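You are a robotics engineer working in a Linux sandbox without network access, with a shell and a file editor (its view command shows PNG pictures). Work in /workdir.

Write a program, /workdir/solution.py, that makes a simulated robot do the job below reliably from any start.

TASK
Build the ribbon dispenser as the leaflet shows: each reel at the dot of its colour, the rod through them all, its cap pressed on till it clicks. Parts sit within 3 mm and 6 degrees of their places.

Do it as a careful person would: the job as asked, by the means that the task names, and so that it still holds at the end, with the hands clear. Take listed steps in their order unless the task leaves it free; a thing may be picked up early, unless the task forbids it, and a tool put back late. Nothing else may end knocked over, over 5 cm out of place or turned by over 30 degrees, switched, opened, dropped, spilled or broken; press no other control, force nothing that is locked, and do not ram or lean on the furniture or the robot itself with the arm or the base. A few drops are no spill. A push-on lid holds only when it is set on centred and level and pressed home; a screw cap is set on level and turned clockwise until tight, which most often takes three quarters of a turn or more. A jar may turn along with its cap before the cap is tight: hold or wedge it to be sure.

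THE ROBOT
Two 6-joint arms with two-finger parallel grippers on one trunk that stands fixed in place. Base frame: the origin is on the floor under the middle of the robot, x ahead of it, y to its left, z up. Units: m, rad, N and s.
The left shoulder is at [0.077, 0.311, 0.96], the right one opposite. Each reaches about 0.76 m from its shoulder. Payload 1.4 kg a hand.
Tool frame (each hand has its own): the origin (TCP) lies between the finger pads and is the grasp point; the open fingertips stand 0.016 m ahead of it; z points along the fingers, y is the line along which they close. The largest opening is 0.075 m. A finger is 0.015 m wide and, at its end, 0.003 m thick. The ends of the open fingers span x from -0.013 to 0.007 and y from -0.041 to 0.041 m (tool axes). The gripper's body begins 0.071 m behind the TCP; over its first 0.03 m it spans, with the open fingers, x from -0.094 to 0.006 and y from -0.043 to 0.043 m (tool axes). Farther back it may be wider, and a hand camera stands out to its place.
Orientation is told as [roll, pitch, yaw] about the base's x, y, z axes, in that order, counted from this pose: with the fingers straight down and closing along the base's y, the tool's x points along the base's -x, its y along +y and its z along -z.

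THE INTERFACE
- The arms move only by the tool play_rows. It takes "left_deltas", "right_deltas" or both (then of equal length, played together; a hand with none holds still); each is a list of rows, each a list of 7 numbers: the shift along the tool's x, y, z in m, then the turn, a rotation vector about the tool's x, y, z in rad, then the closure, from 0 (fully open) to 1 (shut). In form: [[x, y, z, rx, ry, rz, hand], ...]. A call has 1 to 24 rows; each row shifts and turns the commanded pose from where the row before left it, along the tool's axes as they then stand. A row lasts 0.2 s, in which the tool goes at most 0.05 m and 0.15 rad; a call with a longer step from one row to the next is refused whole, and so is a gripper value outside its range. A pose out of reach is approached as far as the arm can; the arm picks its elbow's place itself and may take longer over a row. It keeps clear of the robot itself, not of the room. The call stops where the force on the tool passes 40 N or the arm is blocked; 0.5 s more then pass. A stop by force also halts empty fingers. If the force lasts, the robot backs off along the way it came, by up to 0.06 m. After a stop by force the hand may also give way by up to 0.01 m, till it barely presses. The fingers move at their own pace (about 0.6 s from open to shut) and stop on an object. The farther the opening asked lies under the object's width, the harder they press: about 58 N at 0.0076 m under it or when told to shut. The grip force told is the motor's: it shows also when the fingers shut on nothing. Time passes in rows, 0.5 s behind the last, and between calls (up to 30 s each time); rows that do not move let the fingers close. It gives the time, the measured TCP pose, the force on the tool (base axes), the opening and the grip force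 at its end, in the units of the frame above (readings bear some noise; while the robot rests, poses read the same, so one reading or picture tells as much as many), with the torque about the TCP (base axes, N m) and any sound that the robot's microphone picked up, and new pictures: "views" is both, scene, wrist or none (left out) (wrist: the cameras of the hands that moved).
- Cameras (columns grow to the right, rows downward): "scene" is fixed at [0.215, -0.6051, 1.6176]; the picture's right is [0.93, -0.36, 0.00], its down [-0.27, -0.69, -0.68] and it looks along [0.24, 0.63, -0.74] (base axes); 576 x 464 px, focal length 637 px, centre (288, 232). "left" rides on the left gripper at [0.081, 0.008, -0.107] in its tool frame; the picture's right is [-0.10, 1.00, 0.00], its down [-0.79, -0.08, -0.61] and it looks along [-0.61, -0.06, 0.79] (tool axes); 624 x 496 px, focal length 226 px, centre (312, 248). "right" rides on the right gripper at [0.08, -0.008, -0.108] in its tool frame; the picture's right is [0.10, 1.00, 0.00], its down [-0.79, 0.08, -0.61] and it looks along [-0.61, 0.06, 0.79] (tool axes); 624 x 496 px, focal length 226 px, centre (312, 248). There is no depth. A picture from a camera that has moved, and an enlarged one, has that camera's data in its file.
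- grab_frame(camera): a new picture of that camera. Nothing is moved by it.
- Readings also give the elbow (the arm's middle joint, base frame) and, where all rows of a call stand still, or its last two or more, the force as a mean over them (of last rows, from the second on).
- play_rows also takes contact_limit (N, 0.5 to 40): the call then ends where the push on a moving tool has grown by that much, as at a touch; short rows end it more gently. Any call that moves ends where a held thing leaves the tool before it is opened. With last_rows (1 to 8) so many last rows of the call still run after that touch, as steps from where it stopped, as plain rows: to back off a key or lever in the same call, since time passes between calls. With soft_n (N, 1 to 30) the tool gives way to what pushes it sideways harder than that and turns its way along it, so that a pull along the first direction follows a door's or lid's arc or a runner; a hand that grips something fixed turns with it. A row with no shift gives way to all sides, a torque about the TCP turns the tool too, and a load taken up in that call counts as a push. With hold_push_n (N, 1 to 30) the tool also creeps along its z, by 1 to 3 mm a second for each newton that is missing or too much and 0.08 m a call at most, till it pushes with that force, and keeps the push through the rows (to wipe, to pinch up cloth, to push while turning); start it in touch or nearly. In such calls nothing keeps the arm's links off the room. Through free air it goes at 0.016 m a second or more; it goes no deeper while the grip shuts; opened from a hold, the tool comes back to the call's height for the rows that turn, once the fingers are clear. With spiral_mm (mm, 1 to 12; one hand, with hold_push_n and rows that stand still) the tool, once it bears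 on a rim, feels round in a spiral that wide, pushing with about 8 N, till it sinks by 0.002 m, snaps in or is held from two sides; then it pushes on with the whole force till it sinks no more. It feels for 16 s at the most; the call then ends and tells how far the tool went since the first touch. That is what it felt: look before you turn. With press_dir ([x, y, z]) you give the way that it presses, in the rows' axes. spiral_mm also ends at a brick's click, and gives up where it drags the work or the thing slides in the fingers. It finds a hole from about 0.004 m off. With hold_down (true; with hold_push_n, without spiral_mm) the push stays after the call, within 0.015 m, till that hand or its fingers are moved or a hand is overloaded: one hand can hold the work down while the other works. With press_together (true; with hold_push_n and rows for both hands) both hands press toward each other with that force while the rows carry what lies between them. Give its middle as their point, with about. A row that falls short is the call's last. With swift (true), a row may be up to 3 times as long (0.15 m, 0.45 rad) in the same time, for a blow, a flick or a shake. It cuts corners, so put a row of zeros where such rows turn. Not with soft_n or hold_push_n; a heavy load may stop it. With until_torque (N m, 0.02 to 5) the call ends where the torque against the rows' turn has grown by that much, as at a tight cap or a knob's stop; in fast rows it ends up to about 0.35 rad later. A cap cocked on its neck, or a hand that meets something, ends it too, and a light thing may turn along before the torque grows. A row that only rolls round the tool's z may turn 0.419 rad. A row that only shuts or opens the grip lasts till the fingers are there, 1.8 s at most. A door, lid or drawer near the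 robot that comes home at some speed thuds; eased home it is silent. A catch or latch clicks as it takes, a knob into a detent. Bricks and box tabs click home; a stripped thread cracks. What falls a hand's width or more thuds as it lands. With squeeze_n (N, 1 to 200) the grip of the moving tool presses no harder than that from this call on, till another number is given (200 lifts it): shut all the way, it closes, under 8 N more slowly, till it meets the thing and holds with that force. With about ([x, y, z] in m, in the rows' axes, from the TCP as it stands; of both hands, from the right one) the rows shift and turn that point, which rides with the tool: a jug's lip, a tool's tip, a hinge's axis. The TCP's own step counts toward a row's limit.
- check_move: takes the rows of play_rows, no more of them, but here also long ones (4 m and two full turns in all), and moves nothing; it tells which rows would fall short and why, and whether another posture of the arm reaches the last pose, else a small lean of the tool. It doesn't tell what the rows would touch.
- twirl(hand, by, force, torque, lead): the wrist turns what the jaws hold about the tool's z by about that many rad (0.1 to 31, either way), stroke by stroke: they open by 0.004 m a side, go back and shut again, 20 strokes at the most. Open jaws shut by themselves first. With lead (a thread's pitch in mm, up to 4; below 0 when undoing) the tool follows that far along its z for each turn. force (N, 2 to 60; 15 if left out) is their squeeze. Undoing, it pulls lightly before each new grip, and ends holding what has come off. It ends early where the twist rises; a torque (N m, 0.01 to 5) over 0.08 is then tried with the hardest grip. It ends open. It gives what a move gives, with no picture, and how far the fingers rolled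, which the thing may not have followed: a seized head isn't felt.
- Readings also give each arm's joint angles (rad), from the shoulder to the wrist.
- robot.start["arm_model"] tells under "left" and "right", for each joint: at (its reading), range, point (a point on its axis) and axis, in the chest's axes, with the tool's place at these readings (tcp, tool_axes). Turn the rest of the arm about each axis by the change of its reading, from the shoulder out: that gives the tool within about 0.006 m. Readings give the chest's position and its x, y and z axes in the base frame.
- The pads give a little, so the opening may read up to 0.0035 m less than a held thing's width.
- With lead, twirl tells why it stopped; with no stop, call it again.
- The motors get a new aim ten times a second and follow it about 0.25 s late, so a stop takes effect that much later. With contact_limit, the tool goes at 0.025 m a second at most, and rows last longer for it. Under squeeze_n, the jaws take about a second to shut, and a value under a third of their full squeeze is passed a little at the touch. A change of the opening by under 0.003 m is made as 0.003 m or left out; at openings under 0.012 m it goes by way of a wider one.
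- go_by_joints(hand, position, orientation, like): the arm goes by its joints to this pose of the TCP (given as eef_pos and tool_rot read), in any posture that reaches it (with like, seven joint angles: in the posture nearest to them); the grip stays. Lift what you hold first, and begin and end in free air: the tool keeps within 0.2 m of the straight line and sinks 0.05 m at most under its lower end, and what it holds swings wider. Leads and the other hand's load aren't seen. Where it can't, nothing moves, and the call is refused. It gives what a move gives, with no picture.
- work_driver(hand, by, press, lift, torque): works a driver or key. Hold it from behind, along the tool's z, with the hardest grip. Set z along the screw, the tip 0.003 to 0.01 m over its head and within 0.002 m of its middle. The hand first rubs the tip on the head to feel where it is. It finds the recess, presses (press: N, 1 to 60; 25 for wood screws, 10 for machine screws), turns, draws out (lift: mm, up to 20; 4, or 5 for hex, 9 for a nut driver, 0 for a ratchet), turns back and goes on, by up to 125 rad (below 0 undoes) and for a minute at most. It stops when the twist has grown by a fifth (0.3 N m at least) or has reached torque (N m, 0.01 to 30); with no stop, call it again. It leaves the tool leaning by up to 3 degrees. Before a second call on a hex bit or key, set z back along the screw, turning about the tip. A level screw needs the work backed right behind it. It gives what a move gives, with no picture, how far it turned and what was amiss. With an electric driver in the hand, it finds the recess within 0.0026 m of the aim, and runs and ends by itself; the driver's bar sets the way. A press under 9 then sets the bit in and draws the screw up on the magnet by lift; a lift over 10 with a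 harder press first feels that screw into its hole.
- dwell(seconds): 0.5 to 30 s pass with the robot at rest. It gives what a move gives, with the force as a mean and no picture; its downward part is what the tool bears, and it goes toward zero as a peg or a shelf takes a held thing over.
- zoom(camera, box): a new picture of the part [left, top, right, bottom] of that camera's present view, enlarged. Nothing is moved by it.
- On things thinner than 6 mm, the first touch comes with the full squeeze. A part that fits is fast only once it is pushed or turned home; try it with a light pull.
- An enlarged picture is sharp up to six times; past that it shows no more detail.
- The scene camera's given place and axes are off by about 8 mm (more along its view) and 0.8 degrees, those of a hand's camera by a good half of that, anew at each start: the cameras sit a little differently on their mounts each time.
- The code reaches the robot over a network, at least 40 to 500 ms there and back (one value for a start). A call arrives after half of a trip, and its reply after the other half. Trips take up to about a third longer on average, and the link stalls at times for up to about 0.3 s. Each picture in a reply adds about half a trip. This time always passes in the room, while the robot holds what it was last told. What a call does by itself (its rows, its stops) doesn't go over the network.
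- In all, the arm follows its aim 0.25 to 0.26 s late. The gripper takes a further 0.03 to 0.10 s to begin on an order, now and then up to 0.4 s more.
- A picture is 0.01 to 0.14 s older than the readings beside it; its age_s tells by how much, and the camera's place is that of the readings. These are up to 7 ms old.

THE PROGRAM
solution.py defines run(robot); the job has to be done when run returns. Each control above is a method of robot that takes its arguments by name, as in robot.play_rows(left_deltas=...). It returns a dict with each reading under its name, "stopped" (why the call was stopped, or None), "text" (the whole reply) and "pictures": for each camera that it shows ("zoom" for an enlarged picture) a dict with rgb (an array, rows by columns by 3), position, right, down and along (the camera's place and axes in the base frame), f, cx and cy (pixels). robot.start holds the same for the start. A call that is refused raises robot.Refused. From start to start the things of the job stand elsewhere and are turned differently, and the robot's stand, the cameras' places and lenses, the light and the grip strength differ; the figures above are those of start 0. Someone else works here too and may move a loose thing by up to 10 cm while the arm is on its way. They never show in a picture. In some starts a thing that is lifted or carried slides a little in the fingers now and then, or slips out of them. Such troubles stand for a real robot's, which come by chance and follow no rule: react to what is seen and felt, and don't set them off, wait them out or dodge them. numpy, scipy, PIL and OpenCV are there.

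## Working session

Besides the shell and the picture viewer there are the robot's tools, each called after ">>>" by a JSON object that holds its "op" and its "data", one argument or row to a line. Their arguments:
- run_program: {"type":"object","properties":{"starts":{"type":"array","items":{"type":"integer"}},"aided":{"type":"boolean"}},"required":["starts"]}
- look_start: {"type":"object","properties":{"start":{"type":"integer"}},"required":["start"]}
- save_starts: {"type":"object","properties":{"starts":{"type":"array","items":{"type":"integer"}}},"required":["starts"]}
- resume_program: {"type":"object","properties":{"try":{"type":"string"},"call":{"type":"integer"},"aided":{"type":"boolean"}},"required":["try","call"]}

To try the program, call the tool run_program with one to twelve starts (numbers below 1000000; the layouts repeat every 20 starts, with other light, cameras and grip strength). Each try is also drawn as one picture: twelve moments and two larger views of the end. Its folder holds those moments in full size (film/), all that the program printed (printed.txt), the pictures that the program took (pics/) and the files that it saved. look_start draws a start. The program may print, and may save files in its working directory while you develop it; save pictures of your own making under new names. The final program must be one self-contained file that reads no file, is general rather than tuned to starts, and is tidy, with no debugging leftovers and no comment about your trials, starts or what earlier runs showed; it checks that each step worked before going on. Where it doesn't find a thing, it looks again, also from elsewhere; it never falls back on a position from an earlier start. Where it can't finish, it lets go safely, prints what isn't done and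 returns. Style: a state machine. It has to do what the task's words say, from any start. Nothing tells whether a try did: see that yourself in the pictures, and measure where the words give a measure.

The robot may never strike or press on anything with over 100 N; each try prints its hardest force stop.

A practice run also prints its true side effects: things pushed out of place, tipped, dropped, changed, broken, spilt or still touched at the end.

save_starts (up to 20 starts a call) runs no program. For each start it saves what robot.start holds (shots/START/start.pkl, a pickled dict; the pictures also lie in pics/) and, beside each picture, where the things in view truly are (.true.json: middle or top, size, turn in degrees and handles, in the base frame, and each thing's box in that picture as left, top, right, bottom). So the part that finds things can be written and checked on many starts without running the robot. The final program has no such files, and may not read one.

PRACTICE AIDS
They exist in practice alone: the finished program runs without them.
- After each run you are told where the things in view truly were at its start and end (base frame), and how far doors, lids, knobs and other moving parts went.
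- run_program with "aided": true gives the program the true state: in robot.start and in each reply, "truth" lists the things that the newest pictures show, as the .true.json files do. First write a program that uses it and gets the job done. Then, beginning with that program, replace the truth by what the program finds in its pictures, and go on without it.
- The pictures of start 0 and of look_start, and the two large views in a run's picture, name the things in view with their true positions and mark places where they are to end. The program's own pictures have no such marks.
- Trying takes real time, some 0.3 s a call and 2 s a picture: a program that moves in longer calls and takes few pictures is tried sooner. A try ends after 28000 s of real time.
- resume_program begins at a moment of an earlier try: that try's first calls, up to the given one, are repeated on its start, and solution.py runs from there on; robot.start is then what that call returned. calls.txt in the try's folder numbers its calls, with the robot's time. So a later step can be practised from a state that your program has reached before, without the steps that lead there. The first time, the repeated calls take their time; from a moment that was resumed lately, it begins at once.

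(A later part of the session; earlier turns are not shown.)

```bash
cd /workdir && cat src/y_job.py src/z_run.py devlog.py e25.py e26.py x.py
```

```text
# ---------------------------------------------------------------- the job

MOST_SETBACKS = 10  # in a row, with no part fitted between them
MOST_DRAGS, MOST_NUDGES = 14, 4


def seat_at(y):
    return pose((0, y, AXIS_HEIGHT))


class Job:
    """The state machine. Each state is a method that returns the next state, or None at the end."""

    def __init__(self, robot):
        self.robot, self.bench = robot, Bench(robot)
        self.calibrated = self.centred = False
        self.setbacks = self.most_fitted = self.drags = self.nudges = 0

    def run(self):
        state = self.choose_step
        while state is not None:
            try:
                state = state()
            except (Setback, self.robot.Refused) as setback:
                print(f"Setback: {setback}.")
                self.setbacks += 1
                state = self.recover if self.setbacks <= MOST_SETBACKS else self.give_up

    def choose_step(self):
        """Whatever is unknown or out of order comes first, then the steps of the leaflet."""
        bench = self.bench
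        fitted = bench.having(Status.FITTED)
        if len(fitted) > self.most_fitted:
            self.most_fitted, self.setbacks = len(fitted), 0
            for part in bench.having(Status.AWKWARD):
                part.status = Status.LOOSE
        if not self.calibrated:
            return self.calibrate
        if bench.cradle.status is Status.MISSING:
            return self.find_cradle
        if bench.having(Status.MISSING):
            return self.find_parts
        for part in bench.having(Status.LOOSE, Status.AWKWARD):
            if not stands(part.frame) and part is not bench.cap:
                return functools.partial(self.rearrange, part)
        if not fitted and not CradleRoute(bench).arrived:
            return self.place_cradle
        for parts, step in ((bench.boards, self.fit_board), (bench.dividers, self.fit_divider),
                            (bench.reels, self.fit_reel), ([bench.rod], self.fit_rod), ([bench.cap], self.fit_cap)):
            waiting = [part for part in parts if part not in fitted]
            if any(part.status is Status.LOOSE for part in waiting):
                return step
            if waiting:
                return functools.partial(self.rearrange, waiting[0])
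        return self.finish if self.centred else self.centre_rod

    # -- finding things

    def calibrate(self):
        bench = self.bench
        bench.cradle.status = Status.MISSING
        for hand in bench.hands:
            hand.forget_calibration()
            hand.park()
        for hand in (bench.right, bench.left):
            bench.other(hand).park()
            bench.calibrate(hand)
        self.calibrated = True
        return self.choose_step

    def find_cradle(self):
        bench, cradle = self.bench, self.bench.cradle
        hand = bench.hands[self.setbacks % 2]
        bench.other(hand).park()
        cradle.found(cradle.levelled(bench.discover_cradle(hand).frame))
        return self.choose_step

    def find_parts(self):
        """Looks for the missing parts in the seats they were meant for, and then on the table."""
        bench = self.bench
        for part in bench.having(Status.MISSING):
            if part.seat is not None and part is not bench.cap:
                hand = bench.left if place(part.seat, part.focus)[1] > 0 else bench.right
                bench.face_seat(hand, part)
                if bench.glance(hand, part) is not None:
                    part.status = Status.FITTED
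        if bench.having(Status.MISSING):
            bench.survey()
        return self.choose_step

    def rearrange(self, part):
        self.setbacks += 1
        if self.setbacks > MOST_SETBACKS:
            return self.give_up
        rearrange(self.bench, part)
        return self.choose_step

    # -- the steps of the leaflet

    def place_cradle(self):
        self.drags += 1
        if self.drags > MOST_DRAGS:
            return self.give_up
        drag_cradle(self.bench, *CradleRoute(self.bench).first_stroke())
        return self.choose_step

    def fit_plate(self, plates, places, order):
        """Slots the loose plate that comes first along this direction into the first free place."""
        taken = [plate.seat[1, 3] for plate in plates if plate.status is Status.FITTED]
        plate = min((plate for plate in plates if plate.status is Status.LOOSE),
                    key=lambda plate: plate.frame[:2, 3] @ order)
        plate.seat = seat_at(next(y for y in places if y not in taken))
        slot_plate(self.bench, plate)
        return self.choose_step

    def fit_board(self):
        return self.fit_plate(self.bench.boards, (BOARD_SLOT, -BOARD_SLOT), (0, -1))

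    def fit_divider(self):
        return self.fit_plate(self.bench.dividers, PITCH * np.arange(-2, 3), (1, -0.3))

    def fit_reel(self):
        reels = self.bench.reels
        reel = min((reel for reel in reels if reel.status is Status.LOOSE), key=lambda reel: reel.frame[:2, 3] @ (1, 0.3))
        reel.seat = seat_at(bay(reels.index(reel)))
        lay_reel(self.bench, reel)
        return self.choose_step

    def fit_rod(self):
        self.bench.rod.seat = ROD_SEAT
        thread_rod(self.bench)
        return self.choose_step

    def fit_cap(self):
        self.bench.cap.seat = CAP_SEAT
        fit_cap(self.bench)
        return self.choose_step

    def centre_rod(self):
        excess = rod_excess(self.bench)
        self.centred = abs(excess) < 1.5 * CENTRED
        if not self.centred:
            self.nudges += 1
            if self.nudges > MOST_NUDGES:
                return self.give_up
            nudge_rod(self.bench, excess)
        return self.choose_step

    # -- trouble and the end

    def recover(self):
        """Empties the hands and takes them clear of everything."""
        bench = self.bench
        for load in sorted(bench.loads, key=lambda load: load.thing.status is not Status.FITTED):
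            load.hand.rest()
            load.check()
            if load.thing.status is Status.FITTED:
                load.hand.relax()
                load.release(0.016)
                continue
            if load.thing in (bench.rod, bench.cap):
                draw_off(load)
            put_back(load)
        for hand in bench.hands:
            if hand.closure == 1:
                hand.set_opening(hand.opening + 0.014)
            hand.park()
        return self.choose_step

    def give_up(self):
        bench = self.bench
        for _ in range(3):
            with contextlib.suppress(Setback, self.robot.Refused):
                self.recover()
                break
        for load in list(bench.loads):
            with contextlib.suppress(Setback, self.robot.Refused):
                load.release(0.016, Status.MISSING)
        undone = [part.name for part in bench.parts if part.status is not Status.FITTED]
        print("Not done: " + (", ".join(undone) + " not fitted." if undone else "the rod is not centred."))

    def finish(self):
        """Checks once more that the plates and reels are in their seats, and takes the hands away."""
        bench = self.bench
        bench.face(bench.right, bench.cradle.frame[:3, 3] + AXIS_HEIGHT * Z)
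        for part in (*bench.boards, *bench.dividers, *bench.reels):
            bench.examine(bench.right, part)
        for hand in bench.hands:
            hand.park()
        print("The dispenser is built.")


def run(robot):
    Job(robot).run()


# ---- dev helpers
import pickle, time, traceback
np.set_printoptions(precision=2, suppress=True, linewidth=200)
LOG = []
SHOWN = [0]
def show(name, v, bodies, others=()):
    im = v.rgb[..., ::-1].copy()
    for j, (sh, T) in enumerate(bodies):
        for p in visible_edges(sh, T, v, [b for i, b in enumerate(bodies) if i != j] + list(others))[1]:
            cv2.circle(im, tuple(int(a) for a in np.round(p)), 1, [(0, 255, 0), (255, 0, 255), (255, 255, 0)][j % 3], -1)
    SHOWN[0] += 1
    cv2.imwrite(f"ov{SHOWN[0]:03d}_{name}.jpg", im)
def mm(a): return (np.asarray(a) * 1e3).round(1)
def dump(): pickle.dump(LOG, open('log.pkl', 'wb'))
CALLS = [0]
def note(*a):
    with open('notes.txt', 'a') as f: print(f'[{CALLS[0]}]', *a, file=f)
class Counting:
    def __init__(s, robot): s.robot, s.start, s.Refused = robot, robot.start, robot.Refused
    def __getattr__(s, name):
        def call(**kw):
            CALLS[0] += 1
            r = getattr(s.robot, name)(**kw)
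            odd = [l for l in r['text'].split('\n') if not l.startswith(('t:', 'left_', 'right_', 'left joints', 'right joints', 'chest', 'stops so far'))]
            if odd and name not in ('zoom', 'grab_frame'): note('REPLY', name, ' | '.join(odd)[:300], [k for k in r if not k.startswith(('left', 'right', 'chest')) and k not in ('t', 'text', 'stopped', 'pictures')])
            return r
        return call
def save_state(B, name):
    pickle.dump(dict(call=CALLS[0], things=[(t.frame, t.seat, t.home, t.status.name) for t in (B.cradle, *B.parts)],
        hands=[{k: v for k, v in h.__dict__.items() if k not in ('robot', 'chain', 'reply')} for h in B.hands],
        start={k: ({c: {**p, 'rgb': p['rgb']} for c, p in v.items()} if k == 'pictures' else v) for k, v in B.left.robot.start.items()}), open(f'state_{name}.pkl', 'wb'))
    note('STATE', name)
def set_things(B, d, path):
    import os
    if len(d['things'][0]) == 2:
        homes = pickle.load(open(os.path.dirname(path) + '/state_turn_cradle.pkl', 'rb'))['things'] if os.path.exists(os.path.dirname(path) + '/state_turn_cradle.pkl') else d['things']
        d['things'] = [(f, s, h[0], 'FITTED' if s is not None else 'LOOSE' if f is not None else 'MISSING') for (f, s), h in zip(d['things'], homes)]
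    for t, (f, s, h, st) in zip((B.cradle, *B.parts), d['things']): t.frame, t.seat, t.home, t.status = f, s, h, Status[st]
def load_state(robot, path):
    d = pickle.load(open(path, 'rb')); now = robot.start; robot.start = d['start']; B = Bench(robot); CALLS[0] = d['call']
    set_things(B, d, path)
    for h, v in zip(B.hands, d['hands']): h.__dict__.update(v)
    return B
_look = Hand.look
def _logged(self, points=None):
    v = _look(self, points)
    if RECORD[0]: LOG.append(dict(side=self.side, call=CALLS[0], tag=RECORD[0], picture=dict(rgb=v.rgb, f=v.focal, cx=v.centre[0] + .5, cy=v.centre[1] + .5), frame=v.frame, white=v.white, opening=self.opening, mount=self.mount, tool=self.tool, joints=self.joints))
    return v
RECORD = [None]
Hand.look = _logged
_steer = Hand.steer
TRACE = [False]
def _traced(self, goal, *a, **k):
    q0, c0 = self.joints, self.chain.solve(self.command, self.joints)
    r = _steer(self, goal, *a, **k)
    if TRACE[0]: note('      steer want', mm(goal - q0).round(), 'got', mm(self.joints - q0).round(), 'miss mm', mm(self.tool[:3, 3] - self.tool_at(goal)[0][:3, 3]))
    return r
Hand.steer = _traced
_locate = locate
LAST = [None]
def _bare(o): return {k: v for k, v in o.__dict__.items() if k not in ('edges', 'colour_maps', 'image', 'blinds')}
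def locate(*a, **k):
    LAST[0] = (a, k); return _locate(*a, **k)
def keep(tag):
    a, k = LAST[0]; others = a[4] if len(a) > 4 else k.get('others', ()); reach = a[5] if len(a) > 5 else k.get('reach', 0)
    pickle.dump(dict(shape=_bare(a[0]), guess=a[1], spread=a[2], views=[(_bare(v), [(_bare(s), f) for s, f in v.blinds]) for v in a[3]],
                     others=[(_bare(s), f) for s, f in others], reach=reach), open(f'keep{CALLS[0]:04d}_{tag}.pkl', 'wb'))

def drive(job, state=None, stop=(), limit=10**9):
    t0 = time.time(); last = None; state = state or job.choose_step; n = 0
    while state:
        name = getattr(state, 'func', state).__name__
        if name in stop or n > limit: print('stopped at', name, CALLS[0]); save_state(job.bench, 'stop'); return
        if name != 'choose_step':
            note('=====', name, round(time.time() - t0)); n += 1
            if name != last and last and not job.bench.loads: save_state(job.bench, f'{name}_{CALLS[0]}')
            last = name
        try: state = state()
        except (Setback, job.robot.Refused) as e:
            print(name, CALLS[0], e); note('SETBACK', e); job.setbacks += 1
            state = job.recover if job.setbacks <= MOST_SETBACKS else job.give_up
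    print('end', CALLS[0], round(time.time() - t0))
def resume(robot, path):
    robot = Counting(robot); B = load_state(robot, '/workdir/runs/' + path); job = Job.__new__(Job)
    job.robot, job.bench, job.calibrated, job.centred = robot, B, True, False
    job.setbacks = job.most_fitted = job.drags = job.nudges = 0
    return job
def run(robot):
    drive(Job(Counting(robot)))
STATES = {}
def run(robot):
    import glob
    here = np.array(robot.start['left_joint angles'] + robot.start['right_joint angles'])
    best = None
    for f in glob.glob('/workdir/runs/*/state_*.pkl'):
        if f.split('/')[-2] in WANT:
            d = pickle.load(open(f, 'rb'))
            e = np.abs(np.concatenate([h['joints'] for h in d['hands']]) - here[[0,1,3,4,5,6,7,8,10,11,12,13]]).max()
            if best is None or e < best[0]: best = (e, f)
    print('resume', best[1][14:], round(best[0], 4))
    job = resume(robot, best[1][14:]); prepare(job)
    drive(job, stop=STOP)
WANT = ('033_start16', '033_start17', '033_start28', '031_start0', '033_start30', '033_start27', '033_start33'); STOP = ()
def prepare(job):
    for part, seat in ((job.bench.rod, ROD_SEAT),):
        pass
```

```bash
cd /workdir && ls runs | tail -20 && ls runs/041_start44 | grep -v '^ov' | head -50 && cat runs/041_start44/printed.txt && grep -n "offset\|ends\|=====" runs/041_start44/notes.txt | tail -50
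```

```text
033_start33
034_start20
035_start20
036_start20
037_start17
038_start17
039_start17
040_start0
041_start15
041_start16
041_start20
041_start27
041_start28
041_start30
041_start33
041_start34
041_start41
041_start44
041_start46
041_start49
calls.txt
film
film.png
keep0069_inspect.pkl
keep0597_offset.pkl
notes.txt
pics
printed.txt
solution.py
state_centre_rod_581.pkl
state_find_cradle_71.pkl
state_find_parts_48.pkl
state_finish_587.pkl
state_fit_board_143.pkl
state_fit_cap_533.pkl
state_fit_divider_191.pkl
state_fit_reel_323.pkl
state_fit_rod_467.pkl
state_place_cradle_64.pkl
state_place_cradle_73.pkl
state_recover_69.pkl
place_cradle 69 the cradle is not where it was
The dispenser is built.
end 606 1232
107:[143] ===== fit_board 488
120:[166]    offset end board 0.82 77 [ -2.3   0.6   1.    3.5  -3.  -16.7]
121:[166] ===== fit_board 524
133:[191]    offset end board 0.9 105 [-2.5 -0.8  1.  -8.  -8.   2.7]
134:[191] ===== fit_divider 565
147:[216]    offset divider 0.96 89 [ 0.3 -0.4 -1.3  3.6  2.6  0. ]
148:[216] ===== fit_divider 604
161:[242]    offset divider 0.96 91 [ 0.1  0.1 -1.9 -5.5  4.6  2.1]
162:[242] ===== fit_divider 643
174:[268]    offset divider 0.94 96 [ 0.9  0.3 -1.8 -7.  14.   5.1]
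175:[268] ===== fit_divider 681
188:[295]    offset divider 0.96 81 [-0.6 -0.  -1.2  3.4  2.6  4.3]
189:[295] ===== fit_divider 723
201:[323]    offset divider 0.96 97 [ 0.  -0.5 -0.7 11.4  7.3 -0.4]
202:[323] ===== fit_reel 760
213:[346]    offset orange reel 0.88 179 [ 0.7 -1.1 -2.8 -2.3 -0.1 -3. ]
214:[346] ===== fit_reel 790
228:[379]    offset purple reel 0.91 174 [ 0.9 -1.5 -3.1 -2.3 -0.7 -1. ]
229:[379] ===== fit_reel 838
239:[403]    offset green reel 0.89 176 [ 1.9  1.8 -2.3 -0.5  0.9 -0.2]
240:[403] ===== fit_reel 872
250:[424]    offset blue reel 0.92 184 [ 1.5  1.8 -1.8 -1.9 -0.7  0.9]
251:[424] ===== fit_reel 903
261:[443]    offset red reel 0.92 184 [ 1.3  1.4 -1.6 -0.5 -0.9  2. ]
262:[443] ===== fit_reel 929
272:[467]    offset yellow reel 0.94 174 [ 0.6 -1.3 -2.7 -5.5  0.2 -6. ]
273:[467] ===== fit_rod 963
313:[533]    offset rod 0.87 71 [-0.1 -1.7 -0.5 -8.1 -3.7  0. ]
314:[533] ===== fit_cap 1075
322:[554]    offset rod 0.86 76 [ 0.2 -1.6  1.  -4.5 -3.1  4.4]
361:[581]    offset cap 0.91 92 [  1.2  -2.7   0.1  -4.1 -12.7   5.1]
362:[581] ===== centre_rod 1197
365:[584]    offset rod 0.97 64 [  0.9  -2.1   0.1 -18.8  -0.  -10.9]
367:[587]    offset cap 0.81 93 [-0.  -0.2  1.7 11.7  1.5 -8.9]
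368:[587] ends [-2.1 -0.2]
369:[587] ===== finish 1208
372:[590]    offset end board 0.92 88 [ -0.3   0.5  -0.5  23.7  18.7 -14. ]
374:[591]    offset end board 0.92 88 [ -0.3  -0.9  -0.6 -19.9  19.3  14.7]
376:[592]    offset divider 0.98 66 [-0.3  0.1  0.2 -3.8 -3.7  6. ]
378:[593]    offset divider 0.99 74 [-0.8 -0.  -0.3  5.4  4.8 -3.7]
380:[594]    offset divider 1.0 74 [ -0.5   0.4  -0.5  25.8  23.3 -12.2]
382:[595]    offset divider 0.97 74 [ -0.1  -0.   -0.9 -19.9  16.5   5.7]
384:[596]    offset divider 0.97 74 [-0.5  0.1 -0.7 -3.5  1.6  4.1]
386:[597]    offset red reel 0.82 131 [-3.1 -1.7  5.6 38.4  5.   6.4]
388:[600]    offset red reel 0.88 186 [ 2.   0.7 -1.1 -4.8 -3.5  1.5]
390:[601]    offset orange reel 0.85 176 [  0.9  -1.2  -1.  -11.8  -0.9  -4.4]
392:[602]    offset yellow reel 0.73 149 [ -2.8   0.1   2.8 -18.8  -9.8 -35.1]
394:[603]    offset green reel 0.67 114 [ -2.    2.1   2.6 -20.8  -1.3   6. ]
396:[604]    offset blue reel 0.65 110 [ -1.1   1.2   1.5 -35.1  -4.9  -0.5]
398:[605]    offset purple reel 0.75 113 [ -0.5  -1.8   0.2 -36.   -4.9 -39.3]
```

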